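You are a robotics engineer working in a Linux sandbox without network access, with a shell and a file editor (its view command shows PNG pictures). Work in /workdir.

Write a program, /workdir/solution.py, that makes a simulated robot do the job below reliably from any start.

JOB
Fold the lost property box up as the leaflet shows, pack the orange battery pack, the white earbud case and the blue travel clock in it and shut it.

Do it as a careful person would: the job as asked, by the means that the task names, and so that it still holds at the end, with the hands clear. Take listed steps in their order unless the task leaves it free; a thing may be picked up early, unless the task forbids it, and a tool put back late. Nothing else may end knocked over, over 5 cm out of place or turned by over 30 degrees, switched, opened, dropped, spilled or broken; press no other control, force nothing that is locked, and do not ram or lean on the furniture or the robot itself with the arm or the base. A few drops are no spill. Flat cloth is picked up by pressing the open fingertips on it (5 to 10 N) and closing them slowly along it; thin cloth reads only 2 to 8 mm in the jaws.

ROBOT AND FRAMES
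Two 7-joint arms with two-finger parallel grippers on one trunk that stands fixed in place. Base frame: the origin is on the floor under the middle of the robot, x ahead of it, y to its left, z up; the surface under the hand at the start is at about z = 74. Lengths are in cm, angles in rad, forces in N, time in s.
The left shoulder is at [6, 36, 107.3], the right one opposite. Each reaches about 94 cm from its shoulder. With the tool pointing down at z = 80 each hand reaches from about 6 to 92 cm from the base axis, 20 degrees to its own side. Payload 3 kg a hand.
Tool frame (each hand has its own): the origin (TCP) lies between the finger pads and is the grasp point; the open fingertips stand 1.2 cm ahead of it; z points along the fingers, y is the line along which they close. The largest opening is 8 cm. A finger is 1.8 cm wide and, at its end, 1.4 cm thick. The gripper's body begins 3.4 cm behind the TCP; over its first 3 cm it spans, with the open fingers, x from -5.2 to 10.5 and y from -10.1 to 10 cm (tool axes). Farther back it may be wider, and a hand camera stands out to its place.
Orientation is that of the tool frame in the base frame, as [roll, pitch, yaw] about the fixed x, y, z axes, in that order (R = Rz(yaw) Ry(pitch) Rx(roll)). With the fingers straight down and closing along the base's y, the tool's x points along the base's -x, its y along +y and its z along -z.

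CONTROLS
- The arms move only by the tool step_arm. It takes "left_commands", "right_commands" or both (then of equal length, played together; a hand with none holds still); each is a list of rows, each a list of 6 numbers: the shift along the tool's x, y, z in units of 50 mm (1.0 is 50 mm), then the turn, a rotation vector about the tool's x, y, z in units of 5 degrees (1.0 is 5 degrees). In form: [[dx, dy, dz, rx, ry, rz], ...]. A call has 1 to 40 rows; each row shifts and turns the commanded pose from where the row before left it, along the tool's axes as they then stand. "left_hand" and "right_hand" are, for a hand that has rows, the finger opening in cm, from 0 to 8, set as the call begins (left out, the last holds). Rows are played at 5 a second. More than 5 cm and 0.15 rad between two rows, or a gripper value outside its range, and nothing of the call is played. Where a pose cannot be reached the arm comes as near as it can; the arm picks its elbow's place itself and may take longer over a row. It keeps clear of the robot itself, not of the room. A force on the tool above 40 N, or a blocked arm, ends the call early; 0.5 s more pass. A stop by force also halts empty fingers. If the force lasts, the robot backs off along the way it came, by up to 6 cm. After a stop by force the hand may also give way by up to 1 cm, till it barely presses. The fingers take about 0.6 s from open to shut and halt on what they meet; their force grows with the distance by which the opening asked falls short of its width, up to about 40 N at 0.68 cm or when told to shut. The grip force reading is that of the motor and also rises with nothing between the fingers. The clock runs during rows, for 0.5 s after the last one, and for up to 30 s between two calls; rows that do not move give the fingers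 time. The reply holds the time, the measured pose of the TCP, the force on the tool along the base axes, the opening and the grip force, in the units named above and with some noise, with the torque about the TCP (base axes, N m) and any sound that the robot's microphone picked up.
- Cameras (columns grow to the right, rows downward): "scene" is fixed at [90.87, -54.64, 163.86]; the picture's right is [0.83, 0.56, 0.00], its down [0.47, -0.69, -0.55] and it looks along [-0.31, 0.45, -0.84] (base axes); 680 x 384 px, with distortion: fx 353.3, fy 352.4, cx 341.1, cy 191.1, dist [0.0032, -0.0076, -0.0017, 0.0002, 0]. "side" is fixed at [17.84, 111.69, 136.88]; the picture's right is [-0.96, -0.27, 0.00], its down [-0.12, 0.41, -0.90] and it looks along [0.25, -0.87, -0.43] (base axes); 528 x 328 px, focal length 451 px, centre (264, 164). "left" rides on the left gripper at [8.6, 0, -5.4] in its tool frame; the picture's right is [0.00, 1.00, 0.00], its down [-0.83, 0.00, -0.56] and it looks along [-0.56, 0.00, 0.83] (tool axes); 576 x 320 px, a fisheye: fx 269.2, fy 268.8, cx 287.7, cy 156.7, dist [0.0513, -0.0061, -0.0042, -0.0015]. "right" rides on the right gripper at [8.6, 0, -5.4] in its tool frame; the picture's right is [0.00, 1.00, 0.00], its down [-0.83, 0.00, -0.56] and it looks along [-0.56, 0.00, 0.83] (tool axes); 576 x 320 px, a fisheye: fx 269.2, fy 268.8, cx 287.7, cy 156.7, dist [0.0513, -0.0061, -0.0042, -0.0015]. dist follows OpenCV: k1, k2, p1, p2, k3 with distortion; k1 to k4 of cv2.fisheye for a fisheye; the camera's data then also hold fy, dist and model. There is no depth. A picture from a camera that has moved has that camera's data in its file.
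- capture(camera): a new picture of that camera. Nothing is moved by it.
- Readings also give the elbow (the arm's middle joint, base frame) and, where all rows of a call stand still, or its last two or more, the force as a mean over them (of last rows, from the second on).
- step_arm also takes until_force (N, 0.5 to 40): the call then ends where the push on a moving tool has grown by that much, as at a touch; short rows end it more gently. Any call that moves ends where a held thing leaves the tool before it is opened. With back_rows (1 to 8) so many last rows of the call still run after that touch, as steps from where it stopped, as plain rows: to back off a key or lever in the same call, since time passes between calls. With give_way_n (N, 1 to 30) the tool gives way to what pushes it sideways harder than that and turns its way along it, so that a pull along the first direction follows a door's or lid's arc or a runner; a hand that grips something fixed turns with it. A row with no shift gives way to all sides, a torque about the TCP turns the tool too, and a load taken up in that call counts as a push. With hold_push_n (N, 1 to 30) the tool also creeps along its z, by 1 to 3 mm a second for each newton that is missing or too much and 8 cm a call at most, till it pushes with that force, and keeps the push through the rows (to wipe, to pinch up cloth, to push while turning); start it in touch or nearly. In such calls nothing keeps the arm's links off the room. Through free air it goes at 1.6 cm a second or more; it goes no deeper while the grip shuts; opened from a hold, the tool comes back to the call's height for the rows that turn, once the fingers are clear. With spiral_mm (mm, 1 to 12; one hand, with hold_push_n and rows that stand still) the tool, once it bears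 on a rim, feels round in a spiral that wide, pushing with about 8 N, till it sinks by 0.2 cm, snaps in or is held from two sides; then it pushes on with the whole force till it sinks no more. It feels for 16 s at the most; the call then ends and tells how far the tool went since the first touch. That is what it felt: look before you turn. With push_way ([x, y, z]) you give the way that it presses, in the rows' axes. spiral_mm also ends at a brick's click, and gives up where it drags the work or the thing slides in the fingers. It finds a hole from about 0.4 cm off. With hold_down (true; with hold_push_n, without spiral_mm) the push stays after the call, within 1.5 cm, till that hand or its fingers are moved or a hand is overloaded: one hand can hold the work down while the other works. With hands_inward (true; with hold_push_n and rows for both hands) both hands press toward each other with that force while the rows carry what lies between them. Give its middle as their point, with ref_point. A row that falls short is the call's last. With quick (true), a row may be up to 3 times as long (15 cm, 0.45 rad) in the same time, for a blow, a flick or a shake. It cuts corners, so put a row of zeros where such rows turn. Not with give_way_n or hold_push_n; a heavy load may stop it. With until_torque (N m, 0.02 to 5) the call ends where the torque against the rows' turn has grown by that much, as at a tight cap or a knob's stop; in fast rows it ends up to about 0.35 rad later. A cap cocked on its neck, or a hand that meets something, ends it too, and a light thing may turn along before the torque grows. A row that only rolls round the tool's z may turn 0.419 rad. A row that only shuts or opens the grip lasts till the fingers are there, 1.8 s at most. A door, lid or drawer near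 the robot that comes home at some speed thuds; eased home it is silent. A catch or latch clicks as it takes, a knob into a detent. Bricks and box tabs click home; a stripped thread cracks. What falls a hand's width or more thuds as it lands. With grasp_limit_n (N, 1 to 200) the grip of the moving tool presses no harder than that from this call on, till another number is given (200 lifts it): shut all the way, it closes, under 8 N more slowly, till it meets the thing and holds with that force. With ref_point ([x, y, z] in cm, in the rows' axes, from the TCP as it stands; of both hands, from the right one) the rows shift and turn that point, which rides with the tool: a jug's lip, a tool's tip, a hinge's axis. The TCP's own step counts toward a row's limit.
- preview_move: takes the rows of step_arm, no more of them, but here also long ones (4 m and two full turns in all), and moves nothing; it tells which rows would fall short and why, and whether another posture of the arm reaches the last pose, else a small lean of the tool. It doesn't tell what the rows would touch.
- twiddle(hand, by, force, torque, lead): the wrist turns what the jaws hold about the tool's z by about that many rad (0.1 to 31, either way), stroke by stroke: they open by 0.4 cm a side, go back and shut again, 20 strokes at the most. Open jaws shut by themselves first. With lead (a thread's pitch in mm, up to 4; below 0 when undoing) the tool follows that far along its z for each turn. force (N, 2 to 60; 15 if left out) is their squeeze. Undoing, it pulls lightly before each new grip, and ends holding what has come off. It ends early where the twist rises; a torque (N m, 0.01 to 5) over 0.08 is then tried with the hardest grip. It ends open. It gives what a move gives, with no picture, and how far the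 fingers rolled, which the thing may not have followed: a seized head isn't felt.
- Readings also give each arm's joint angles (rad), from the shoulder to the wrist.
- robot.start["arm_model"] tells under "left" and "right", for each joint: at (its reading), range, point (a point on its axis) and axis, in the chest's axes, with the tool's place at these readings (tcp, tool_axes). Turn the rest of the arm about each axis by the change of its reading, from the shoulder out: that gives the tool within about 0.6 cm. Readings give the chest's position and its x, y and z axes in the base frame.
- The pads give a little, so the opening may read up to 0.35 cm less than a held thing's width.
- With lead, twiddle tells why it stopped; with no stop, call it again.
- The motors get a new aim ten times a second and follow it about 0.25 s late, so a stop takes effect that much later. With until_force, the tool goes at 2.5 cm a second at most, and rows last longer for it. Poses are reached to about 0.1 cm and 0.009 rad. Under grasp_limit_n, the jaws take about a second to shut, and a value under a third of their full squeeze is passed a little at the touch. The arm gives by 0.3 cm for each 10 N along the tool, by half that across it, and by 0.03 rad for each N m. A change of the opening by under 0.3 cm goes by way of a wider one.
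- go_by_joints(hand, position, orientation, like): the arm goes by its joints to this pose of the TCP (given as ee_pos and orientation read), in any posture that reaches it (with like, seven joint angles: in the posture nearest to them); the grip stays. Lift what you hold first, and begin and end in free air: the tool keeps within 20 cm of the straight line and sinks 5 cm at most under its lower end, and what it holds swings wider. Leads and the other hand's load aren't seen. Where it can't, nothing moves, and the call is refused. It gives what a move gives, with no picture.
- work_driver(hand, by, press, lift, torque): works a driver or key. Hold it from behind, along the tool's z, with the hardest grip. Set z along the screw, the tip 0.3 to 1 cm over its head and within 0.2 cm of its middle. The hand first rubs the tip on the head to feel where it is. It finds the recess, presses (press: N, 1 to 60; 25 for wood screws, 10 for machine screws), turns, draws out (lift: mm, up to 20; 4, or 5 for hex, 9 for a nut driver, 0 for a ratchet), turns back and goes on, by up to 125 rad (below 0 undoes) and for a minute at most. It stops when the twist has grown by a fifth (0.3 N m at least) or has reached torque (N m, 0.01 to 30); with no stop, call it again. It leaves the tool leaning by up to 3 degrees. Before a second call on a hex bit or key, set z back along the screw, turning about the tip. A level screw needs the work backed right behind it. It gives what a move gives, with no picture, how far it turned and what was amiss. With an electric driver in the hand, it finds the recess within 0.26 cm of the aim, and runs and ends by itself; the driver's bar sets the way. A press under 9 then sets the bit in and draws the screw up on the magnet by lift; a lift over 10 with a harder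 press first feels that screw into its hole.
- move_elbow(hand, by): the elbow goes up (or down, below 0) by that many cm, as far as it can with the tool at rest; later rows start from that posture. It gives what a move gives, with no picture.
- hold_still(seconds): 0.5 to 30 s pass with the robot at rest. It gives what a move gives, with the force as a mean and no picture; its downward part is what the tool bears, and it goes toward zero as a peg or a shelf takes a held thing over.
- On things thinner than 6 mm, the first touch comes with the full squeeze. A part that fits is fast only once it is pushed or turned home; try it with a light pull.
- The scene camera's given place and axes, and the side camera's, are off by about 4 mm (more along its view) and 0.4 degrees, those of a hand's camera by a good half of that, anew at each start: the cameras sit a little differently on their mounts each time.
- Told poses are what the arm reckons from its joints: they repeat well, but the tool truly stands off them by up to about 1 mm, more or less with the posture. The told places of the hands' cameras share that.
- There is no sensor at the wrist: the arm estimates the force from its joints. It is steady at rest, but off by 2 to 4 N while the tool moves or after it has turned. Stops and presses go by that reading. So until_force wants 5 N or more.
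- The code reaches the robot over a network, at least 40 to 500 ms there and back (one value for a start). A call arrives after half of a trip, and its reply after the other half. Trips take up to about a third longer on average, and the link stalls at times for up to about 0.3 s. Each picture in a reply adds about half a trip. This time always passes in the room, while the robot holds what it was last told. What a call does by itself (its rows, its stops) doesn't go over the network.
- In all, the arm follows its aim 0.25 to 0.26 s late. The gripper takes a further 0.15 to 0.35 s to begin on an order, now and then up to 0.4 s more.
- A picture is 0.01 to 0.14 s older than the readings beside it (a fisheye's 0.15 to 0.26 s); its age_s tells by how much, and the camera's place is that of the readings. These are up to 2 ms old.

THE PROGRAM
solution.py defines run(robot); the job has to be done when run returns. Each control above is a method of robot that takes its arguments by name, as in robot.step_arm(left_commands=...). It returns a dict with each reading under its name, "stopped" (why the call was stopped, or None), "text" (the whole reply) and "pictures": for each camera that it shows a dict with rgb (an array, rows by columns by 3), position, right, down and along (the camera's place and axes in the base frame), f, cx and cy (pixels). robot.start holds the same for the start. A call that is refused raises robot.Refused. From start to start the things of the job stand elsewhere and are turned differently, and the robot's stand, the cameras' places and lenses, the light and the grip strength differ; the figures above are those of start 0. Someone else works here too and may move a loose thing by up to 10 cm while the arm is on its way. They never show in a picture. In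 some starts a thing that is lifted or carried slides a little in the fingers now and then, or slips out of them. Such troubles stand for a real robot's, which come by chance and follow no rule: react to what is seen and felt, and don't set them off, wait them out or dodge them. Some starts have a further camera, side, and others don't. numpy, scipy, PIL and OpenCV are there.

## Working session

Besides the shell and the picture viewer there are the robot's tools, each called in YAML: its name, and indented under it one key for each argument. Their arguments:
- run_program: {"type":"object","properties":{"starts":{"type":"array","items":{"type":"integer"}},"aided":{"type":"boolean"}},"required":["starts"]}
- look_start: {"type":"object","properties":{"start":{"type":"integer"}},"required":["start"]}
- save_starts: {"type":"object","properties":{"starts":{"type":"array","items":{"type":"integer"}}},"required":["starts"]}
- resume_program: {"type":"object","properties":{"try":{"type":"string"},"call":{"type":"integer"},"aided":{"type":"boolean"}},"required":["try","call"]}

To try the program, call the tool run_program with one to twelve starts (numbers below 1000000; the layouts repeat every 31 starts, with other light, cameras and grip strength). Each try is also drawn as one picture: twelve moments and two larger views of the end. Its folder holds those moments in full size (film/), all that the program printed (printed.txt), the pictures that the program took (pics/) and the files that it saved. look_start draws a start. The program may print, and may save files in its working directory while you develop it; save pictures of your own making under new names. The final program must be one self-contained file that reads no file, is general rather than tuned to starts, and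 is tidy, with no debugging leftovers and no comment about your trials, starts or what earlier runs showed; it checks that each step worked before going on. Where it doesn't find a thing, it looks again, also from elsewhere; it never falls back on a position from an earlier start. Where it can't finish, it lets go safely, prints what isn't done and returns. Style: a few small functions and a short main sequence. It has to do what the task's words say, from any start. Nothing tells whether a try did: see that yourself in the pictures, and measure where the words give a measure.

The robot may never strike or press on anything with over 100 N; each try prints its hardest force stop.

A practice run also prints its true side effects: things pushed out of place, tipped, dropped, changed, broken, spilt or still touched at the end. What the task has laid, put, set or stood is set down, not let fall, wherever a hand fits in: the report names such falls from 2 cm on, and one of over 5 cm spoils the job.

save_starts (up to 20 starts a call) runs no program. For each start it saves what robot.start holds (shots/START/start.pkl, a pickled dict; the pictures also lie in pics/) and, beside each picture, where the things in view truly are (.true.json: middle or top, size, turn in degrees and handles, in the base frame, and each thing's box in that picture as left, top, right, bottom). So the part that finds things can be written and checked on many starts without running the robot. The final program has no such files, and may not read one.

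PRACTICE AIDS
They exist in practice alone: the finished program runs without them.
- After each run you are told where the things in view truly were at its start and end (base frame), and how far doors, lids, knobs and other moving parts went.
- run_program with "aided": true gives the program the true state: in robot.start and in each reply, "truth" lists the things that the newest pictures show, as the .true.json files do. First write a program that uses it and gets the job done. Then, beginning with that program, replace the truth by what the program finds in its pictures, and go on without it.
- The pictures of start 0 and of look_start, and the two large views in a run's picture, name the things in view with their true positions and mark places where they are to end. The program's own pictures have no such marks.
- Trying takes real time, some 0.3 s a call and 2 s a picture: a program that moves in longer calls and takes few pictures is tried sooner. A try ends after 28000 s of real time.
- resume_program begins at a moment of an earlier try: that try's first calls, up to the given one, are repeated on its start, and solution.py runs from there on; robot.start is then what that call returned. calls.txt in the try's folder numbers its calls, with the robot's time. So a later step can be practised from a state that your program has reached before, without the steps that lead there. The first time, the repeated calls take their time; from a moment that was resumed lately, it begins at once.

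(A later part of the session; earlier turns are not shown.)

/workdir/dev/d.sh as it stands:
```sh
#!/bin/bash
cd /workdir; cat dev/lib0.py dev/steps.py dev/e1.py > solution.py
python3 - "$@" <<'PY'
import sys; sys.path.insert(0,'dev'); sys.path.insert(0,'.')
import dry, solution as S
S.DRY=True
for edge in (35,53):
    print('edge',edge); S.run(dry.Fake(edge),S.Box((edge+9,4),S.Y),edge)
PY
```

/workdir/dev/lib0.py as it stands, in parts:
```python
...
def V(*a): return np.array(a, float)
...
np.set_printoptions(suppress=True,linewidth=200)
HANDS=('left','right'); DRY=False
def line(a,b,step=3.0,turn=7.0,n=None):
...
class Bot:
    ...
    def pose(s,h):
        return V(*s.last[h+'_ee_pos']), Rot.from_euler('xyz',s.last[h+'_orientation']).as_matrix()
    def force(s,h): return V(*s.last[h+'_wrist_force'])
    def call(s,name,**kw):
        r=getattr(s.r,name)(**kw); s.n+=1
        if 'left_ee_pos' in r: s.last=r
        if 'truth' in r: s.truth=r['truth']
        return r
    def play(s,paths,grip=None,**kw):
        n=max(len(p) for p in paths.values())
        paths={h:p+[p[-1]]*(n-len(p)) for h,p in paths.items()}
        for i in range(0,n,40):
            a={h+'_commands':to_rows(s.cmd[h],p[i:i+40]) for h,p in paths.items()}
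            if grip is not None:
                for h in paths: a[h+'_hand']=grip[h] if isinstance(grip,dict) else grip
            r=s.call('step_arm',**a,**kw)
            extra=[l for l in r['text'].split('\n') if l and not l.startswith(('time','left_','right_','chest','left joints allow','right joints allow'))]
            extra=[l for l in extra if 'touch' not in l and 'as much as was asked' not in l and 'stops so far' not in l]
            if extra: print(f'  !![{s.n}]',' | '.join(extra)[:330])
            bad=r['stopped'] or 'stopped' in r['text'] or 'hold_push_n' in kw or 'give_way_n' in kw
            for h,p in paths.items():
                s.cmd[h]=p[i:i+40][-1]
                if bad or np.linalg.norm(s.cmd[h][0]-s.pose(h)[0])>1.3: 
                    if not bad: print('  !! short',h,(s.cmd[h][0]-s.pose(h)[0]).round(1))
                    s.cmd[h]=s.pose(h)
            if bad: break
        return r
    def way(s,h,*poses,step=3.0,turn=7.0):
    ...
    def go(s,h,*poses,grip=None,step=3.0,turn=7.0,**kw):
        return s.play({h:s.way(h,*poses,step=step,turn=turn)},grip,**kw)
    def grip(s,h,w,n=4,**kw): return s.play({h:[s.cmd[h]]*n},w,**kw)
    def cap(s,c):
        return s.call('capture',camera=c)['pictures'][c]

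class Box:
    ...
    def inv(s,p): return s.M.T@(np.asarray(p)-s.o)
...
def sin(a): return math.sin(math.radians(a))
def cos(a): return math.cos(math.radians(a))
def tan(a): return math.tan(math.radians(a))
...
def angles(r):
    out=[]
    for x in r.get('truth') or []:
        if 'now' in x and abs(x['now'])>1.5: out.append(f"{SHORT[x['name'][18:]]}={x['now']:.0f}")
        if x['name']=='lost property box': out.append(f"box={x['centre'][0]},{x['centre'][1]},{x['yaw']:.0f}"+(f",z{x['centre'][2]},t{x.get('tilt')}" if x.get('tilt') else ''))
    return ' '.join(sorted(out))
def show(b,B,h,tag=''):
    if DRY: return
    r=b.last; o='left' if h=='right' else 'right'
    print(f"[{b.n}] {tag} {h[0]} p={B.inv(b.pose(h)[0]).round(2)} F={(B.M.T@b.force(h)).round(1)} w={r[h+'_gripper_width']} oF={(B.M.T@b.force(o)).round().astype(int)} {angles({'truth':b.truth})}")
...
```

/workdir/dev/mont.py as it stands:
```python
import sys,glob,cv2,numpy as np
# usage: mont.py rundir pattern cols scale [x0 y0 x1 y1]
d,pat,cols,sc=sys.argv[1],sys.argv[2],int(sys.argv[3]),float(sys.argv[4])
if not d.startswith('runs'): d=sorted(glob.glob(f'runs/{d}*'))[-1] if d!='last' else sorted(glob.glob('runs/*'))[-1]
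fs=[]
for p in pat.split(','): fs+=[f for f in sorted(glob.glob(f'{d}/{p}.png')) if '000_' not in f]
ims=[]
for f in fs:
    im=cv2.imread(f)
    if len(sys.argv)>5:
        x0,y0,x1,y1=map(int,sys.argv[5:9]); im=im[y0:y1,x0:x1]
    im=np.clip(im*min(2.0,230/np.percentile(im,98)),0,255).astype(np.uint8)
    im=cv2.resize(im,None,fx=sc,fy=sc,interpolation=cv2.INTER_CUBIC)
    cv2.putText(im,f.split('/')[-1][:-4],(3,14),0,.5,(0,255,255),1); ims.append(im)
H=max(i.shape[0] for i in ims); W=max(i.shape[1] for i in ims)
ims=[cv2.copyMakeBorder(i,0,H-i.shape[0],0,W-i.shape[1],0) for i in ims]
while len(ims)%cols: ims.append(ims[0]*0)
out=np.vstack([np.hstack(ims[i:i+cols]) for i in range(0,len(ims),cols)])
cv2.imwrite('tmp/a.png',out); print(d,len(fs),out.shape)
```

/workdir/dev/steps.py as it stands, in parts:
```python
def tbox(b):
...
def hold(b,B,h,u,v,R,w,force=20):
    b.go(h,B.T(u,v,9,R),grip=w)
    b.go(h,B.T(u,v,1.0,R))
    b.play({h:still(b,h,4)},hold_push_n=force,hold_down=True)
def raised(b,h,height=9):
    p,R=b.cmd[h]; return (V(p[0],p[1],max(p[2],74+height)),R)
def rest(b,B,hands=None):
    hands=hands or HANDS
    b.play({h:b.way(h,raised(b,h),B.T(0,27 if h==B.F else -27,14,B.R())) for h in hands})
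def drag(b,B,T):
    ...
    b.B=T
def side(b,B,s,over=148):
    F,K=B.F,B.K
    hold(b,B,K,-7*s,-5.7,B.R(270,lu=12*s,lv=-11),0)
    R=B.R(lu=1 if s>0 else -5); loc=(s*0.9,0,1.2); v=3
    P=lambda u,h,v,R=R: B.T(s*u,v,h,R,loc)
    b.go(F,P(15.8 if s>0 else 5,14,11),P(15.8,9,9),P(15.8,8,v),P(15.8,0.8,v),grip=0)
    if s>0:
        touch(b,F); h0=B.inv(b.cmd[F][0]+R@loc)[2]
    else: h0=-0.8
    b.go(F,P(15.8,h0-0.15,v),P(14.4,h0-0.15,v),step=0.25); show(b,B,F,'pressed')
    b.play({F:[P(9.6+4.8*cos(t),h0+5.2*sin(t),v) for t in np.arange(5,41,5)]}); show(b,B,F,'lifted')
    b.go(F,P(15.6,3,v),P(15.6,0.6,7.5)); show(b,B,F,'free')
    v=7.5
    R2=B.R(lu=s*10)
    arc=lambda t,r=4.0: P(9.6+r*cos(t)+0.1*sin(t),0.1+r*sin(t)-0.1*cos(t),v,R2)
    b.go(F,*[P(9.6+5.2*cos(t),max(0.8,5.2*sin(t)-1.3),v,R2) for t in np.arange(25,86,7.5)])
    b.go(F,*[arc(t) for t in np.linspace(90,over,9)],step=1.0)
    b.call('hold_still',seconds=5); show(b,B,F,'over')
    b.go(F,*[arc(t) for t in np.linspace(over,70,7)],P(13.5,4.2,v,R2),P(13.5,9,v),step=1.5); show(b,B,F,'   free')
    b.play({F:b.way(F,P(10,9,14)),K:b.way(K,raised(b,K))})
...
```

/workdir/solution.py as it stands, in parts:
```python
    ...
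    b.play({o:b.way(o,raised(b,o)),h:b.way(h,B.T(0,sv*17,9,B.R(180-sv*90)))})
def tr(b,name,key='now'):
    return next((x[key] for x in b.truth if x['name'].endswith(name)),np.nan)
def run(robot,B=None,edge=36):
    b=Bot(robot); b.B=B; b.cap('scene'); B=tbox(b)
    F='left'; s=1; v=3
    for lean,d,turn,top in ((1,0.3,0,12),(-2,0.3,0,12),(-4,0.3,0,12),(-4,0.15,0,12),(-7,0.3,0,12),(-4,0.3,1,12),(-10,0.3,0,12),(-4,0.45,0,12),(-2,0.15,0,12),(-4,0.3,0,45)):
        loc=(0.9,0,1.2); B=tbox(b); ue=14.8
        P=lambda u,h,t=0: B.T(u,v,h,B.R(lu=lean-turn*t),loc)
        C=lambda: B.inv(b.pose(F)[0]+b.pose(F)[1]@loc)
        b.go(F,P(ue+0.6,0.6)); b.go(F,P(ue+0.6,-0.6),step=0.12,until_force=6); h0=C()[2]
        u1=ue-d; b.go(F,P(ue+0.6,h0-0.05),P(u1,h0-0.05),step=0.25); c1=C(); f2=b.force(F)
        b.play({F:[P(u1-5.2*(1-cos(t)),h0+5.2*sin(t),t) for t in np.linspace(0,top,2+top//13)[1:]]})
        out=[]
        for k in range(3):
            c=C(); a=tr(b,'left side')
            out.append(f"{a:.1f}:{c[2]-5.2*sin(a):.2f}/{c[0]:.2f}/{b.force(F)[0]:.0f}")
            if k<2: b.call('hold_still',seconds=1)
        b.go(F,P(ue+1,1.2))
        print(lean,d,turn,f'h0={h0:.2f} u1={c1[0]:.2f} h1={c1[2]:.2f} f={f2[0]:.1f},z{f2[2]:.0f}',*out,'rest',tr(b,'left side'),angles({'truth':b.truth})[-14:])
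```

```bash
cd /workdir
python3 - <<'EOF'
s=open('dev/steps.py').read()
i=s.index('def side(')
s=s[:i]+'''def tr(b,name,key='now'):
    return next((x[key] for x in b.truth if x['name'].endswith(name)),np.nan)
class Edge:
    """A panel's hinge point, its outward direction and the tool that works on it."""
    def __init__(s,B,u,v,out,length,cam):
        s.B=B; s.u,s.v=u,v; s.e=V(cos(out),sin(out)); s.L=length; s.cam=cam
        s.loc=V(-0.9*cos(out-cam),0,1.2)
    def P(s,d,h,lean=0,shift=0):
        q=V(s.u,s.v)+s.e*d+V(-s.e[1],s.e[0])*shift
        return s.B.T(*q,h,s.B.R(s.cam,*(s.e*lean)),s.loc)
    def where(s,b,h):
        p,R=b.pose(h); q=s.B.inv(p+R@s.loc); return (q[:2]-V(s.u,s.v))@s.e,q[2]
def pry(b,h,E,name,tops=(4,26,45),pre=0.25,probe=True):
    L=E.L
    b.go(h,E.P(L+0.7,8),E.P(L+0.7,0.7),grip=0)
    b.go(h,E.P(L+0.7,-0.5),step=0.12,until_force=6); h0=E.where(b,h)[1]
    d=L-0.3
    for k in range(4):
        b.go(h,E.P(d,h0),step=0.25); at=E.where(b,h)[0]
        if at-d>0.15 or DRY or not probe: break
        d-=0.2
    out=[f'h0={h0:.2f} cmd={d:.2f} at={at:.2f} F={np.linalg.norm(b.force(h)[:2]):.0f}']
    r=at-pre if probe else d
    for top in tops:
        b.go(h,E.P(r,h0-0.1),step=0.3)
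        n=max(2,round(top/9))
        arc=[E.P(r*cos(t),h0+L*sin(t)) for t in np.linspace(0,top,n+1)[1:]]
        b.play({h:arc}); a=tr(b,name); w=E.where(b,h); ang=angles({'truth':b.truth})
        b.go(h,E.P(L+0.5,h0+L*sin(top)*(top<10)+L*sin(top)*0.5*(top>=10)),E.P(L+0.5,h0+0.3),E.P(L+0.5,h0-0.1),step=0.2 if top<10 else 0.8)
        out.append(f'| {top}: {a:.1f} off={w[1]-L*sin(a):.2f} defl={w[0]-r*cos(top):.2f} rest={tr(b,name):.1f}'+(' '+ang if L>6 else ''))
    if not DRY: print(f'[{b.n}]',name,*out)
    return h0
def crease(b,h,E,over,shift=0):
    L=E.L; P=lambda d,z: E.P(d,z,10,shift)
    arc=lambda t,r=L-1.2: P(r*cos(t)+0.1*sin(t),0.1+r*sin(t)-0.1*cos(t))
    b.go(h,P(L+0.6,0.6),*[P((L-0.1)*cos(t),max(0.6,L*sin(t)-1.1)) for t in np.arange(15,86,10)],step=1.5)
    b.go(h,*[arc(t) for t in np.linspace(90,over,9)],step=1.0)
    b.call('hold_still',seconds=5); show(b,E.B,h,'over')
    b.go(h,*[arc(t) for t in np.linspace(over,70,7)],P(L-1.3,L-1),P(L-1.3,9),step=1.5); show(b,E.B,h,'   free')
def side(b,B,s,over=152):
    F,K=B.F,B.K
    hold(b,B,K,-7*s,-5.7,B.R(270,lu=12*s,lv=-11),0,25)
    E=Edge(B,9.6*s,2,90-90*s,5.2,180)
    b.go(F,B.T(15*s,14,11,B.R()))
    pry(b,F,E,'left side' if s*B.m>0 else 'right side')
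    crease(b,F,E,over,5.5*s)
    b.play({F:b.way(F,B.T(15*s,14,12,B.R())),K:b.way(K,raised(b,K))})
def pinch_side(b,B,h,s,v,tilt=5):
    R=B.R(90 if v>0 else 270,lu=tilt*s,lv=20*np.sign(v))
    P=lambda z: B.T(s*(9.6+(z-0.1)*tan(tilt)),v,z,R)
    b.go(h,raised(b,h),P(9),grip=4.5); b.go(h,P(3.2))
    b.grip(h,0,5)
def let_go(b,h,w=4):
    b.grip(h,w,4); b.go(h,raised(b,h,10))
def ear(b,B,su,sv,over=142):
    h,o=(B.F,B.K) if sv>0 else (B.K,B.F)
    def xy(t,n,a=4.0):
        return su*(9.85-a*sin(t)+n*cos(t)), sv*(8.23+a*cos(t)+n*sin(t))
    cam=180-sv*70; R=B.R(cam)
    sup=lambda t: 0.1+0.9*abs((x:=cos(cam)*su*cos(t)+sin(cam)*sv*sin(t)))+1.8*math.sqrt(max(0,1-x*x))
    b.go(h,raised(b,h),B.T(*xy(0,4),9,R),grip=0)
    pinch_side(b,B,o,su,-5*sv)
    b.go(h,B.T(*xy(0,4),3,R))
    b.go(h,*[B.T(*xy(t,sup(t)),3,R) for t in np.linspace(0,over,13)],step=1.2)
    b.call('hold_still',seconds=5); show(b,B,h,'ear over')
    b.go(h,*[B.T(*xy(t,sup(t)+0.3),3,R) for t in np.linspace(over,55,7)],step=1.5)
    b.go(h,raised(b,h)); let_go(b,o); show(b,B,h,'   free')
'''
open('dev/steps.py','w').write(s)
EOF
cat > dev/e1.py <<'EOF'
def run(robot,B=None,edge=36):
    b=Bot(robot); b.B=B; B=tbox(b)
    T=Box((min(edge+17,63),6*B.m),Y*B.m)
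    for i in range(2):
        drag(b,B,T); B=tbox(b)
    rest(b,B)
    side(b,B,-1); B=tbox(b)
    side(b,B,1); B=tbox(b)
    for su,sv in ((1,-1),(-1,-1),(-1,1),(1,1)):
        ear(b,B,su,sv); B=tbox(b)
    b.cap('side'); b.cap('scene')
EOF
dev/d.sh
```

```text
edge 35
edge 53
DRY[47] side:184 crease:174 reach=16.51('left', 13)/14 lim=-0.40('left', 8, 'q4=0.10')/14
DRY[48] side:184 crease:175 reach=17.49('left', 3)/9 lim=-0.40('left', 0, 'q4=0.10')/9
DRY[50] side:184 crease:177 reach=17.47('left', 3)/17 lim=-0.40('left', 0, 'q4=0.10')/17
DRY[51] run:213 side:185 reach=29.46('left', 4)/5 lim=-0.40('left', 0, 'q4=0.10')/5
DRY[53] ear:200 pinch_side:189 reach=29.68('left', 2)/14 lim=-0.40('left', 0, 'q4=0.10')/14
DRY[54] ear:200 pinch_side:189 reach=19.89('left', 0)/4 lim=-0.40('left', 0, 'q4=0.10')/4
DRY[55] pinch_side:190 grip:68 reach=16.55('left', 0)/5 lim=-0.40('left', 0, 'q4=0.10')/5
DRY[61] let_go:192 grip:68 reach=16.55('left', 0)/4 lim=-0.40('left', 0, 'q4=0.10')/4
DRY[62] ear:205 let_go:192 reach=22.95('left', 3)/4 lim=-0.40('left', 0, 'q4=0.10')/4
DRY[64] ear:200 pinch_side:189 reach=34.75('left', 8)/10 lim=-0.40('left', 0, 'q4=0.10')/10
DRY[65] ear:200 pinch_side:189 reach=42.96('left', 2)/4 lim=-0.40('left', 0, 'q4=0.10')/4
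DRY[66] pinch_side:190 grip:68 reach=44.20('left', 2)/5 lim=-0.40('left', 0, 'q4=0.10')/5
DRY[72] let_go:192 grip:68 reach=44.06('left', 1)/4 lim=-0.40('left', 0, 'q4=0.10')/4
DRY[73] ear:205 let_go:192 reach=42.63('left', 3)/4 lim=-0.40('left', 0, 'q4=0.10')/4
DRY[74] run:215 ear:199 reach=45.67('left', 1)/8 lim=-0.40('left', 0, 'q4=0.10')/8
DRY[78] run:215 ear:201 reach=43.55('left', 3)/4 lim=-0.40('left', 0, 'q4=0.10')/4
DRY[79] run:215 ear:202 reach=53.57('left', 3)/14 lim=-0.40('left', 0, 'q4=0.10')/14
DRY[81] run:215 ear:204 reach=24.33('left', 3)/9 lim=-0.40('left', 0, 'q4=0.10')/9
DRY[82] run:215 ear:205 reach=23.56('left', 0)/4 lim=-0.40('left', 0, 'q4=0.10')/4
DRY[85] run:215 ear:199 reach=26.71('left', 7)/11 lim=-0.40('left', 0, 'q4=0.10')/11
DRY[89] run:215 ear:201 reach=22.24('left', 0)/4 lim=-0.40('left', 0, 'q4=0.10')/4
DRY[90] run:215 ear:202 reach=21.63('left', 9)/14 lim=-0.40('left', 0, 'q4=0.10')/14
DRY[92] run:215 ear:204 reach=21.63('left', 7)/15 lim=-0.40('left', 0, 'q4=0.10')/15
DRY[93] run:215 ear:205 reach=25.73('left', 3)/4 lim=-0.40('left', 0, 'q4=0.10')/4
```

```bash
cd /workdir; python3 - <<'EOF'
s=open('dev/steps.py').read()
s=s.replace("P=lambda d,z: E.P(d,z,10,shift)","P=lambda d,z: E.P(d,z,10*np.clip(1-d/(L-1.3),0,1),shift)")
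open('dev/steps.py','w').write(s)
EOF
sed -i 's/min(edge+17,63)/min(edge+17,61.5)/' dev/e1.py; dev/d.sh | head
```

```text
edge 35
edge 53
```

run_program:
  starts: [0]
  aided: true

```text
start 0: the program ran to its end; ended at 228 s after 98 calls; force stops 3, the hardest at 40 N; side effects: none; picture: runs/017_start0/film.png
truly, at the start (base frame, cm): lost property box middle [49.7, 7.9, 74.1], turned -168.0 degrees; orange battery pack middle [46.3, -35.9, 75.0], turned 118.0 degrees; lost property box inside top [49.7, 7.7, 74.2], turned -168.0 degrees; white earbud case middle [62.0, -49.9, 75.1], turned -145.0 degrees; blue travel clock middle [64.1, 34.8, 74.9], turned 67.0 degrees; lost property box front wall middle [47.4, 18.7, 74.1], turned to -0.0 degrees (shut 90.0, open 0.0); lost property box wall top middle [46.8, 21.5, 74.1], turned to -0.0 degrees (shut 90.0, open 0.0); lost property box inner wall middle [46.2, 24.2, 74.1], turned to -0.0 degrees (shut 90.0, open 0.0); lost property box left front ear middle [59.3, 21.3, 74.1], turned to -0.0 degrees (shut 90.0, open 0.0); lost property box right front ear middle [35.5, 16.2, 74.1], turned to -0.0 degrees (shut 90.0, open 0.0); lost property box left side middle [61.6, 10.4, 74.1], turned to 0.0 degrees (shut 90.0, open 0.0); lost property box right side middle [37.8, 5.3, 74.1], turned to 0.0 degrees (shut 90.0, open 0.0); lost property box lid flap middle [56.4, -23.5, 74.1], turned to 0.0 degrees (shut 90.0, open 0.0); lost property box back wall middle [52.0, -3.0, 74.1], turned to -0.0 degrees (shut 90.0, open 0.0); lost property box left back ear middle [63.9, -0.3, 74.1], turned to 0.0 degrees (shut 90.0, open 0.0); lost property box right back ear middle [40.1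, -5.5, 74.1], turned to 0.0 degrees (shut 90.0, open 0.0)
truly, at the end (base frame, cm): lost property box middle [53.1, 6.4, 74.1], turned -178.0 degrees; orange battery pack middle [46.3, -35.9, 75.0], turned 118.0 degrees; lost property box inside top [53.1, 6.2, 74.2], turned -178.0 degrees; white earbud case middle [62.0, -49.9, 75.1], turned -145.0 degrees; blue travel clock middle [64.1, 34.8, 74.9], turned 67.0 degrees; lost property box left front ear middle [59.8, 15.2, 76.9], turned to 83.1 degrees (shut 90.0, open 0.0); lost property box left back ear middle [60.5, -2.0, 76.9], turned to 83.0 degrees (shut 90.0, open 0.0); lost property box left side middle [63.0, 6.7, 76.7], turned to 84.4 degrees (shut 90.0, open 0.0); lost property box wall top middle [52.7, 20.3, 74.1], turned to 0.4 degrees (shut 90.0, open 0.0); lost property box front wall middle [52.8, 17.4, 74.1], turned to 0.0 degrees (shut 90.0, open 0.0); lost property box inner wall middle [52.6, 23.1, 74.1], turned to -0.0 degrees (shut 90.0, open 0.0); lost property box back wall middle [53.5, -4.7, 74.1], turned to -0.0 degrees (shut 90.0, open 0.0); lost property box left lid wing middle [65.1, -15.4, 74.1], turned to 0.1 degrees (shut 90.0, open 0.0); box leaflet middle [83.6, -1.4, 87.3], turned -96.0 degrees; lost property box lid middle [53.8, -15.4, 74.1], turned to 0.0 degrees (shut 90.0, open 0.0); lost property box right front ear middle [40.6, 17.1, 74.1], turned to 0.0 degrees (shut 90.0, open 0.0)
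truly, parts that move: lost property box front wall turns from 90 (shut) to 0 (open) degrees: -0 at the start, -0 to 0.1 on the way, 0 at the end; lost property box wall top turns from 90 (shut) to 0 (open) degrees: -0 at the start, -0 to 0.5 on the way, 0.4 at the end; lost property box inner wall turns from 90 (shut) to 0 (open) degrees: -0 at the start, -0 to -0 on the way, -0 at the end; lost property box left front ear turns from 90 (shut) to 0 (open) degrees: -0 at the start, -14.1 to 143.2 on the way, 83.1 at the end; lost property box right front ear turns from 90 (shut) to 0 (open) degrees: -0 at the start, -0 to 0.1 on the way, 0 at the end; lost property box left side turns from 90 (shut) to 0 (open) degrees: 0 at the start, 0 to 145.7 on the way, 84.4 at the end; lost property box right side turns from 90 (shut) to 0 (open) degrees: 0 at the start, 0 to 2.4 on the way, 0.4 at the end; lost property box lid flap turns from 90 (shut) to 0 (open) degrees: 0 at the start, 0 to 0.1 on the way, 0.1 at the end
[3] dragged l p=[-0.09 11.05  1.43] F=[-4.9  3.2  8.8] w=0.0 oF=[2 1 8] box=52.9,6.2,-177
[7] dragged l p=[-0.06 11.01  1.42] F=[-6.6  1.   5.9] w=0.0 oF=[ 3 -1  8] box=53.1,6.0,-179
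  !![21] stopped in row 4 (left hand): the force on the tool passed its limit at 40 N (the readings are from after the stop); the commanded pose is now the measured one
  !![24] stopped in row 3 (left hand): the force on the tool passed its limit at 40 N (the readings are from after the stop); the commanded pose is now the measured one
  !![26] stopped in row 7 (left hand): the force on the tool passed its limit at 40 N (the readings are from after the stop); the commanded pose is now the measured one
[26] right side h0=0.04 cmd=4.70 at=4.94 F=8 | 4: 2.4 off=0.01 defl=0.24 rest=1.0 | 26: 0.5 off=2.28 defl=-0.03 rest=0.5 | 45: 0.5 off=3.67 defl=-0.02 rest=0.5
[29] over l p=[-7.23  7.55  3.11] F=[-1.7 -0.4 -0.1] w=0.0 oF=[1 1 6] box=53.4,6.2,-180
[30]    free l p=[-14.46   7.49  10.16] F=[-0.5 -0.4 -1. ] w=0.0 oF=[ 2 -1  4] box=53.4,6.3,-180
[47] left side h0=0.03 cmd=4.90 at=5.17 F=5 | 4: 4.0 off=0.05 defl=0.23 rest=0.9 | 26: 26.2 off=-0.03 defl=0.16 rest=7.7 | 45: 46.0 off=-0.10 defl=0.07 rest=18.4
[50] over l p=[7.37 7.45 3.35] F=[2.7 0.2 5.9] w=0.0 oF=[-3 -8 25] Eb+=-18 Ef+=-14 S+=146 box=53.3,6.4,-179
[51]    free l p=[14.45  7.46 10.13] F=[ 0.3 -0.4 -1.8] w=0.0 oF=[-2 -9 24] Eb+=-5 S+=85 box=53.3,6.4,-179
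[59] ear over r p=[ 5.74 -6.05  3.26] F=[-0.5 -0.5  1.1] w=0.0 oF=[2 1 0] Eb+=143 S+=85 box=53.3,6.4,-179
[63]    free r p=[  7.8  -12.37   8.02] F=[0.4 1.5 2.2] w=0.0 oF=[ 3  2 -2] Eb+=83 S+=85 box=53.3,6.4,-179
[70] ear over r p=[-5.91 -6.18  3.36] F=[-0.7  1.2  0.5] w=0.0 oF=[ 3  0 -2] Eb+=83 S+=85 box=53.3,6.4,-179
[74]    free r p=[ -7.69 -11.77   8.14] F=[ 0.9 -0.2  2.6] w=0.0 oF=[ 3  1 -2] Eb+=83 S+=85 box=53.3,6.4,-179
[81] ear over l p=[-5.62  6.32  4.11] F=[ 2.5 -0.3 -0.2] w=0.0 oF=[2 0 3] Eb+=83 S+=85 box=53.3,6.4,-179
[85]    free l p=[-7.5  11.91  8.93] F=[ 3.7  1.5 -1.5] w=0.0 oF=[-1  1  3] Eb+=83 box=53.3,6.4,-179
[92] ear over l p=[6.1  6.24 4.14] F=[ 2.9  0.6 -1.4] w=0.0 oF=[2 0 3] Eb+=83 Ef+=143 S+=84 box=53.1,6.4,-178
[96]    free l p=[ 8.07 12.5   9.01] F=[ 3.2  1.9 -2.4] w=0.0 oF=[1 1 2] Eb+=83 Ef+=83 S+=84 box=53.1,6.4,-178
```

```bash
cd /workdir
python3 - <<'EOF'
s=open('dev/steps.py').read()
i=s.index('def pry('); j=s.index('def crease(')
s=s[:i]+'''def pry(b,h,E,name,tops=(4,26,45),pre=0.25,probe=True):
    L=E.L
    b.go(h,E.P(L+0.6,8),E.P(L+0.6,0.6),grip=0)
    b.go(h,E.P(L+0.6,-0.5),step=0.12,until_force=6); h0=E.where(b,h)[1]
    d=L-pre-0.05
    for k in range(4):
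        b.go(h,E.P(d,h0+0.02),step=0.12); at=E.where(b,h)[0]
        if at-d>0.15 or DRY or not probe: break
        d-=0.2
    out=[f'h0={h0:.2f} cmd={d:.2f} at={at:.2f} F={np.linalg.norm(b.force(h)[:2]):.0f}']
    if not probe: at=L
    r=at-pre
    for top in tops:
        if top!=tops[0]:
            b.go(h,E.P(at+0.2,h0-0.07),E.P(r,h0-0.07),step=0.1)
        n=max(2,round(top/9))
        arc=[E.P(r*cos(t),h0+L*sin(t)) for t in np.linspace(0,top,n+1)[1:]]
        b.play({h:arc}); a=tr(b,name); w=E.where(b,h); ang=angles({'truth':b.truth})
        if top<10: b.go(h,E.P(at+0.25,h0+L*sin(top)),step=0.12)
        else: b.go(h,E.P(at+0.25,h0+L*sin(top)*0.6),E.P(at+0.25,h0+0.45),step=1.0)
        out.append(f'| {top}: {a:.1f} off={w[1]-L*sin(a):.2f} defl={w[0]-r*cos(top):.2f} rest={tr(b,name):.1f}'+(' '+ang if L>6 else ''))
    if not DRY: print(f'[{b.n}]',name,*out)
    return h0
'''+s[j:]
s=s.replace("def ear(b,B,su,sv,over=142):","def ear(b,B,su,sv,over=142,keep=False):").replace("b.go(h,raised(b,h)); let_go(b,o); show(b,B,h,'   free')","b.go(h,raised(b,h))\n    if not keep: let_go(b,o)\n    show(b,B,h,'   free')").replace("pinch_side(b,B,o,su,-5*sv)","pinch_side(b,B,o,su,-5.8*sv)")
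s+='''def front_wall(b,B):
    F=B.F; E=Edge(B,8.3,8.45,90,10.65,90)
    pry(b,F,E,'front wall',(30,45),0.2,False)
    b.go(F,E.P(10.9,0.6),*[E.P(10.3*cos(t),max(0.6,10.65*sin(t)-2.0)) for t in np.arange(15,91,7.5)],E.P(-1.4,8),step=1.5)
    b.call('hold_still',seconds=2); show(b,B,F,'up')
    b.go(F,E.P(-2.6,6.8),step=1); b.call('hold_still',seconds=4); show(b,B,F,'top')
    b.go(F,E.P(0,7.5),E.P(7,7.5),step=1.5); show(b,B,F,'free')
def roll(b,B):
    F=B.F
    P=lambda v,z,l,w=3.5: B.T(-1,v,z,B.R(lv=l),(0,w/2,1.2))
    b.go(F,E0:=B.T(4,19,13,B.R(90)),P(22,13,10),P(20.5,5.9,15),grip=3.5)
    for q in ((11.8,5.6,20),(9.3,4.0,30),(8.7,3.8,30),(8.7,3.2,15),(8.7,2.6,0)):
        b.go(F,P(*q),step=1.0,turn=4); show(b,B,F,str(q))
    for w in (2.8,2.1,1.5,1.0,0.5):
        b.play({F:[P(8.7,2.4,0,w)]*3},w,grasp_limit_n=25); show(b,B,F,f'w{w}')
    b.cap('side'); b.cap('left')
    b.grip(F,0); show(b,B,F,'shut')
    let_go(b,F,3); show(b,B,F,'free')
'''
open('dev/steps.py','w').write(s)
EOF
cat > dev/e1.py <<'EOF'
def run(robot,B=None,edge=36):
    b=Bot(robot); b.B=B; B=tbox(b)
    T=Box((min(edge+17,61.5),6*B.m),Y*B.m)
    if DRY: drag(b,B,T); B=T; rest(b,B)
    side(b,B,-1); B=tbox(b)
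    side(b,B,1); B=tbox(b)
    for su,sv in ((1,-1),(-1,-1),(-1,1),(1,1)):
        ear(b,B,su,sv,keep=su+sv==2); B=tbox(b)
    front_wall(b,B); B=tbox(b)
    roll(b,B)
    let_go(b,B.K); show(b,B,B.K,'all free')
    b.cap('side'); b.cap('scene')
EOF
dev/d.sh | head; sed -n 8,13p runs/017_start0/calls.txt
```

```text
edge 35
edge 53
8 17.4 s step_arm
9 20.5 s step_arm
10 24.3 s step_arm
11 26.0 s step_arm
12 27.4 s step_arm
13 29.9 s step_arm
```

resume_program:
  try: "runs/017_start0"
  call: 9
  aided: true

```text
start 0: the program ran to its end; ended at 291 s after 116 calls; force stops 3, the hardest at 46 N; side effects: none; picture: runs/018_start0/film.png
truly, at the start (base frame, cm): lost property box middle [49.7, 7.9, 74.1], turned -168.0 degrees; orange battery pack middle [46.3, -35.9, 75.0], turned 118.0 degrees; lost property box inside top [49.7, 7.7, 74.2], turned -168.0 degrees; white earbud case middle [62.0, -49.9, 75.1], turned -145.0 degrees; blue travel clock middle [64.1, 34.8, 74.9], turned 67.0 degrees; lost property box front wall middle [47.4, 18.7, 74.1], turned to -0.0 degrees (shut 90.0, open 0.0); lost property box wall top middle [46.8, 21.5, 74.1], turned to -0.0 degrees (shut 90.0, open 0.0); lost property box inner wall middle [46.2, 24.2, 74.1], turned to -0.0 degrees (shut 90.0, open 0.0); lost property box left front ear middle [59.3, 21.3, 74.1], turned to -0.0 degrees (shut 90.0, open 0.0); lost property box right front ear middle [35.5, 16.2, 74.1], turned to -0.0 degrees (shut 90.0, open 0.0); lost property box left side middle [61.6, 10.4, 74.1], turned to 0.0 degrees (shut 90.0, open 0.0); lost property box right side middle [37.8, 5.3, 74.1], turned to 0.0 degrees (shut 90.0, open 0.0); lost property box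 lid flap middle [56.4, -23.5, 74.1], turned to 0.0 degrees (shut 90.0, open 0.0); lost property box back wall middle [52.0, -3.0, 74.1], turned to -0.0 degrees (shut 90.0, open 0.0); lost property box left back ear middle [63.9, -0.3, 74.1], turned to 0.0 degrees (shut 90.0, open 0.0); lost property box right back ear middle [40.1, -5.5, 74.1], turned to 0.0 degrees (shut 90.0, open 0.0)
truly, at the end (base frame, cm): lost property box middle [53.4, 6.2, 74.1], turned -179.0 degrees; orange battery pack middle [46.3, -35.9, 75.0], turned 118.0 degrees; lost property box inside top [53.4, 6.1, 74.2], turned -179.0 degrees; white earbud case middle [62.0, -49.9, 75.1], turned -145.0 degrees; blue travel clock middle [64.1, 34.8, 74.9], turned 67.0 degrees; lost property box inner wall middle [53.3, 14.3, 79.9], turned to 1.5 degrees (shut 90.0, open 0.0); lost property box wall top middle [53.3, 16.9, 78.8], turned to 93.4 degrees (shut 90.0, open 0.0); lost property box left back ear middle [60.8, -2.2, 77.0], turned to 83.0 degrees (shut 90.0, open 0.0); lost property box front wall middle [53.3, 15.9, 76.4], turned to 61.9 degrees (shut 90.0, open 0.0); lost property box left side middle [63.4, 6.4, 76.7], turned to 82.2 degrees (shut 90.0, open 0.0); lost property box left front ear middle [60.4, 14.0, 77.0], turned to 101.3 degrees (shut 90.0, open 0.0); lost property box back wall middle [53.6, -4.8, 74.1], turned to 0.0 degrees (shut 90.0, open 0.0); lost property box right front ear middle [41.1, 17.2, 74.5], turned to -0.1 degrees (shut 90.0, open 0.0); lost property box right side middle [41.3, 6.0, 74.5], turned to 9.9 degrees (shut 90.0, open 0.0); lost property box left lid wing middle [65.1, -15.7, 74.1], turned to 1.0 degrees (shut 90.0, open 0.0); box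 leaflet middle [83.6, -1.4, 87.3], turned -96.0 degrees
truly, parts that move: lost property box front wall turns from 90 (shut) to 0 (open) degrees: -0 at the start, -0 to 108.9 on the way, 61.9 at the end; lost property box wall top turns from 90 (shut) to 0 (open) degrees: -0 at the start, -0 to 158.3 on the way, 93.4 at the end; lost property box inner wall turns from 90 (shut) to 0 (open) degrees: -0 at the start, -0 to 12.9 on the way, 1.5 at the end; lost property box left front ear turns from 90 (shut) to 0 (open) degrees: -0 at the start, -16.6 to 172 on the way, 101.3 at the end; lost property box right front ear turns from 90 (shut) to 0 (open) degrees: -0 at the start, -0.1 to 0.1 on the way, -0.1 at the end; lost property box left side turns from 90 (shut) to 0 (open) degrees: 0 at the start, 0 to 146.6 on the way, 82.2 at the end; lost property box right side turns from 90 (shut) to 0 (open) degrees: 0 at the start, 0 to 9.9 on the way, 9.9 at the end; lost property box lid flap turns from 90 (shut) to 0 (open) degrees: 0 at the start, 0 to 0.1 on the way, 0.1 at the end
8.02 9.18] F=[ 1.5 -0.5  0.2] w=0.0 oF=[ 0 -1  2] Eb+=83 Ef+=99 FW=91 IW=6 S+=84 WT=20 box=53.3,6.3,-179
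[95] top l p=[8.35 6.67 8.04] F=[ 1.6 -3.1  2.4] w=0.0 oF=[1 0 3] Eb+=83 Ef+=147 FW=97 IW=12 S+=84 WT=37 box=53.3,6.3,-179
[96] free l p=[ 8.32 16.38  8.62] F=[ 1.8 -2.1 -1.5] w=0.0 oF=[-2  2  3] Eb+=83 Ef+=87 FW=54 S+=84 WT=19 box=53.3,6.3,-179
[98] (11.8, 5.6, 20) l p=[-1.04 10.64  7.23] F=[-2.7  0.3 -1.7] w=3.48 oF=[ 0 -1  2] Eb+=83 Ef+=111 FW=92 IW=3 S+=84 S-=10 WT=25 box=53.2,6.2,-178
[99] (9.3, 4.0, 30) l p=[-0.99  8.5   5.98] F=[-4.5  3.   2.2] w=3.48 oF=[ 2 -4  3] Eb+=83 Ef+=164 FW=102 IW=8 S+=83 S-=10 WT=40 box=53.2,6.0,-178
[100] (8.7, 3.8, 30) l p=[-0.92  8.03  5.82] F=[-4.3  6.5  3.4] w=3.45 oF=[ 4 -5  3] Eb+=83 Ef+=169 FW=105 IW=7 S+=82 S-=10 WT=44 box=53.2,5.9,-178
[101] (8.7, 3.2, 15) l p=[-0.86  7.28  5.28] F=[-5.   2.1 11.1] w=3.51 oF=[ 4 -2  3] Eb+=83 Ef+=172 FW=107 IW=2 S+=82 S-=10 WT=94 box=53.2,6.0,-178
  !![102] stopped in row 4 (left hand): the force on the tool passed its limit at 46 N (the readings are from after the stop); the commanded pose is now the measured one
[102] (8.7, 2.6, 0) l p=[-0.76  6.68  5.49] F=[-2.5 -3.3  3.7] w=3.54 oF=[1 0 2] Eb+=83 Ef+=172 FW=109 IW=5 S+=80 S-=10 WT=93 box=53.2,6.0,-178
  !![103] stopped in row 3 (left hand): the force on the tool passed its limit at 44 N (the readings are from after the stop); the commanded pose is now the measured one
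[103] w2.8 l p=[-0.71  6.49  5.26] F=[-2.5 -4.7  0.5] w=3.63 oF=[0 1 6] Eb+=83 Ef+=172 FW=104 IW=6 S+=81 S-=10 WT=96 box=53.3,6.2,-179
[104] w2.1 l p=[-0.97  7.87  3.61] F=[-1.6 -2.7 -1. ] w=2.07 oF=[1 0 7] Eb+=83 Ef+=168 FW=84 IW=10 S+=82 S-=10 WT=143 box=53.4,6.2,-179
[105] w1.5 l p=[-0.92  8.1   3.63] F=[-1.4 -4.9  0. ] w=1.62 oF=[-1  1  5] Eb+=83 Ef+=166 FW=84 IW=8 S+=82 S-=10 WT=150 box=53.4,6.3,-179
[106] w1.0 l p=[-0.96  8.36  3.7 ] F=[-0.9 -5.5 -0.4] w=1.53 oF=[-1  3  7] Eb+=83 Ef+=165 FW=82 IW=3 S+=82 S-=10 WT=156 box=53.4,6.3,-179
[107] w0.5 l p=[-0.9   8.48  3.68] F=[-1.4 -6.8  0.6] w=1.5 oF=[1 5 6] Eb+=83 Ef+=165 FW=82 IW=2 S+=82 S-=10 WT=158 box=53.4,6.4,-179
[110] shut l p=[-0.9   8.49  3.68] F=[-1.4 -7.   0.6] w=1.5 oF=[1 5 7] Eb+=83 Ef+=165 FW=82 S+=82 S-=10 WT=158 box=53.4,6.4,-179
[112] free l p=[-1.    8.65  9.99] F=[-2.7 -2.2 -2.3] w=2.97 oF=[0 0 7] Eb+=83 Ef+=101 FW=62 S+=82 S-=10 WT=93 box=53.4,6.2,-179
[114] all free r p=[10.48 -6.21  8.84] F=[ 0.1 -0.   2.8] w=3.96 oF=[-2 -2 -2] Eb+=83 Ef+=101 FW=62 S+=82 S-=10 WT=93 box=53.4,6.2,-179
```

```bash
cd /workdir; head -22 runs/018_start0/printed.txt | cut -c1-420; python3 dev/mont.py last 'pics/*_side,pics/*_left' 3 1.0
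```

```text
  !![11] stopped in row 8 (left hand): the force on the tool passed its limit at 40 N (the readings are from after the stop); the commanded pose is now the measured one
[16] right side h0=0.04 cmd=4.70 at=4.95 F=8 | 4: 2.1 off=0.03 defl=0.20 rest=1.1 | 26: -0.0 off=2.25 defl=-0.05 rest=0.0 | 45: 9.8 off=2.69 defl=0.01 rest=9.8
[19] over l p=[-7.19  7.53  3.04] F=[-1.5  0.3  0.7] w=0.0 oF=[2 0 9] S-=10 box=53.7,6.3,179
[20]    free l p=[-14.37   7.52  10.14] F=[-0.9  0.  -0.5] w=0.0 oF=[ 2 -1  8] S-=10 box=53.7,6.3,179
[36] left side h0=0.03 cmd=4.90 at=5.15 F=7 | 4: 5.4 off=-0.11 defl=0.25 rest=1.0 | 26: 26.1 off=-0.06 defl=0.17 rest=7.5 | 45: 47.7 off=-0.28 defl=-0.07 rest=20.0
[39] over l p=[7.34 7.49 3.31] F=[ 3.6 -0.4  8.3] w=0.0 oF=[-2 -9 25] Eb+=-21 Ef+=-17 S+=147 S-=10 box=53.5,6.5,-179
[40]    free l p=[14.37  7.55 10.1 ] F=[-0.   0.6 -0.4] w=0.0 oF=[-4 -7 26] Eb+=-8 Ef+=-4 S+=85 S-=10 box=53.5,6.5,-179
[48] ear over r p=[ 5.68 -6.07  3.18] F=[-0.2  0.1  3.6] w=0.0 oF=[2 1 0] Eb+=143 Ef+=-4 S+=85 S-=10 box=53.5,6.4,-179
[52]    free r p=[  7.77 -12.39   7.92] F=[ 2.1 -0.9  1.9] w=0.0 oF=[ 4  1 -2] Eb+=83 Ef+=-4 S+=85 box=53.5,6.4,-179
[59] ear over r p=[-5.91 -6.24  3.3 ] F=[-0.5 -0.3  2.3] w=0.0 oF=[ 3  1 -1] Eb+=83 S+=85 S-=10 box=53.5,6.4,-179
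[63]    free r p=[ -7.74 -11.82   8.05] F=[0.5 0.1 1.7] w=0.0 oF=[3 1 0] Eb+=83 Ef+=-4 S-=10 box=53.5,6.4,-179
[70] ear over l p=[-5.7   6.36  3.94] F=[2.7 2.3 0.1] w=0.0 oF=[2 1 4] Eb+=83 Ef+=-4 S+=85 S-=10 box=53.5,6.4,-179
[74]    free l p=[-7.6  11.95  8.8 ] F=[ 3.4 -0.3  0.7] w=0.0 oF=[4 2 3] Eb+=83 Ef+=-4 S-=10 box=53.5,6.4,-179
[81] ear over l p=[6.01 6.31 4.04] F=[ 3.1  1.  -0.3] w=0.0 oF=[ 1 -1  3] Eb+=83 Ef+=141 S+=84 S-=10 box=53.3,6.4,-179
[83]    free l p=[ 7.93 12.59  8.84] F=[ 3.5  0.3 -0.8] w=0.0 oF=[1 2 1] Eb+=83 Ef+=82 S+=84 box=53.3,6.3,-179
[91] front wall h0=0.03 cmd=10.40 at=10.62 F=3 | 30: 0.3 off=5.22 defl=-0.01 rest=0.3 Eb+=83 Ef+=82 S+=84 box=53.3,6.4,-179 | 45: 35.2 off=1.33 defl=0.09 rest=10.9 Eb+=83 Ef+=82 FW=35 IW=10 S+=84 WT=11 box=53.3,6.3,-179
[93] up l p=[8.34 8.02 9.18] F=[ 1.5 -0.5  0.2] w=0.0 oF=[ 0 -1  2] Eb+=83 Ef+=99 FW=91 IW=6 S+=84 WT=20 box=53.3,6.3,-179
[95] top l p=[8.35 6.67 8.04] F=[ 1.6 -3.1  2.4] w=0.0 oF=[1 0 3] Eb+=83 Ef+=147 FW=97 IW=12 S+=84 WT=37 box=53.3,6.3,-179
[96] free l p=[ 8.32 16.38  8.62] F=[ 1.8 -2.1 -1.5] w=0.0 oF=[-2  2  3] Eb+=83 Ef+=87 FW=54 S+=84 WT=19 box=53.3,6.3,-179
[98] (11.8, 5.6, 20) l p=[-1.04 10.64  7.23] F=[-2.7  0.3 -1.7] w=3.48 oF=[ 0 -1  2] Eb+=83 Ef+=111 FW=92 IW=3 S+=84 S-=10 WT=25 box=53.2,6.2,-178
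[99] (9.3, 4.0, 30) l p=[-0.99  8.5   5.98] F=[-4.5  3.   2.2] w=3.48 oF=[ 2 -4  3] Eb+=83 Ef+=164 FW=102 IW=8 S+=83 S-=10 WT=40 box=53.2,6.0,-178
[100] (8.7, 3.8, 30) l p=[-0.92  8.03  5.82] F=[-4.3  6.5  3.4] w=3.45 oF=[ 4 -5  3] Eb+=83 Ef+=169 FW=105 IW=7 S+=82 S-=10 WT=44 box=53.2,5.9,-178
runs/018_start0 3 (328, 1728, 3)
```

View /workdir/tmp/a.png

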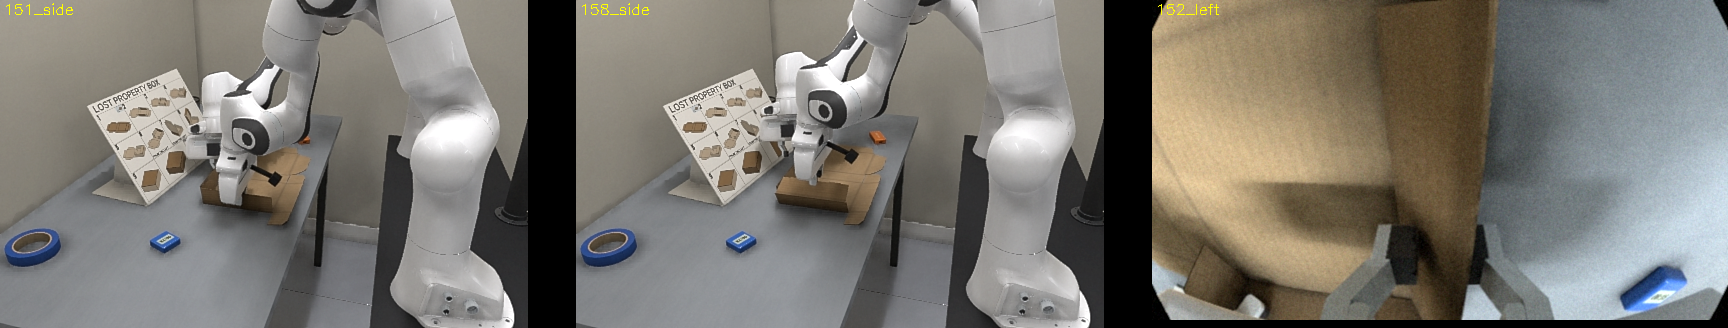

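```bash
cd /workdir
cat > dev/e1.py <<'EOF'
def run(robot,B=None,edge=36):
    b=Bot(robot); b.B=B; B=tbox(b); h='left'
    for s in (-1,1):
        E=Edge(B,9.6*s,17.5,90-90*s,3.0,180); L=E.L
        if s<0: E=Edge(B,-7.5,22,180,3.0,180)
        b.go(h,raised(b,h),E.P(L+0.6,8),E.P(L+0.6,0.6),grip=0)
        b.go(h,E.P(L+0.6,-0.5),step=0.12,until_force=6); h0=E.where(b,h)[1]
        for dz,step in ((0.04,.1),(0.0,.1),(-0.03,.1),(-0.07,.1),(-0.07,.04),(-0.03,.2),(-0.15,.1)):
            out=[]
            for k in range(2):
                b.go(h,E.P(L+0.5,h0+0.35),step=0.3)
                r=b.go(h,E.P(L+0.5,h0+dz),step=0.1); a=E.where(b,h); s1=bool(r['stopped'])
                r=b.go(h,E.P(L,h0+dz),step=step); c=E.where(b,h)
                out.append(f"{a[1]:.2f}{'!'*s1}->{c[1]:.2f}{'!'*bool(r['stopped'])} d={c[0]-L:.2f} Fz={b.force(h)[2]:.0f}")
            print(s,f'h0={h0:.2f}',dz,step,*out)
EOF
sed -i "s/if extra: print(f'  !!/if extra and not QUIET: print(f'  !!/; s/DRY=False/DRY=False; QUIET=False/; s/' | '.join(extra)\[:330\]/' | '.join(extra)[:110]/" dev/lib0.py
(cat dev/lib0.py dev/steps.py dev/e1.py; echo QUIET=True) > solution.py
```

```text
(no output)
```

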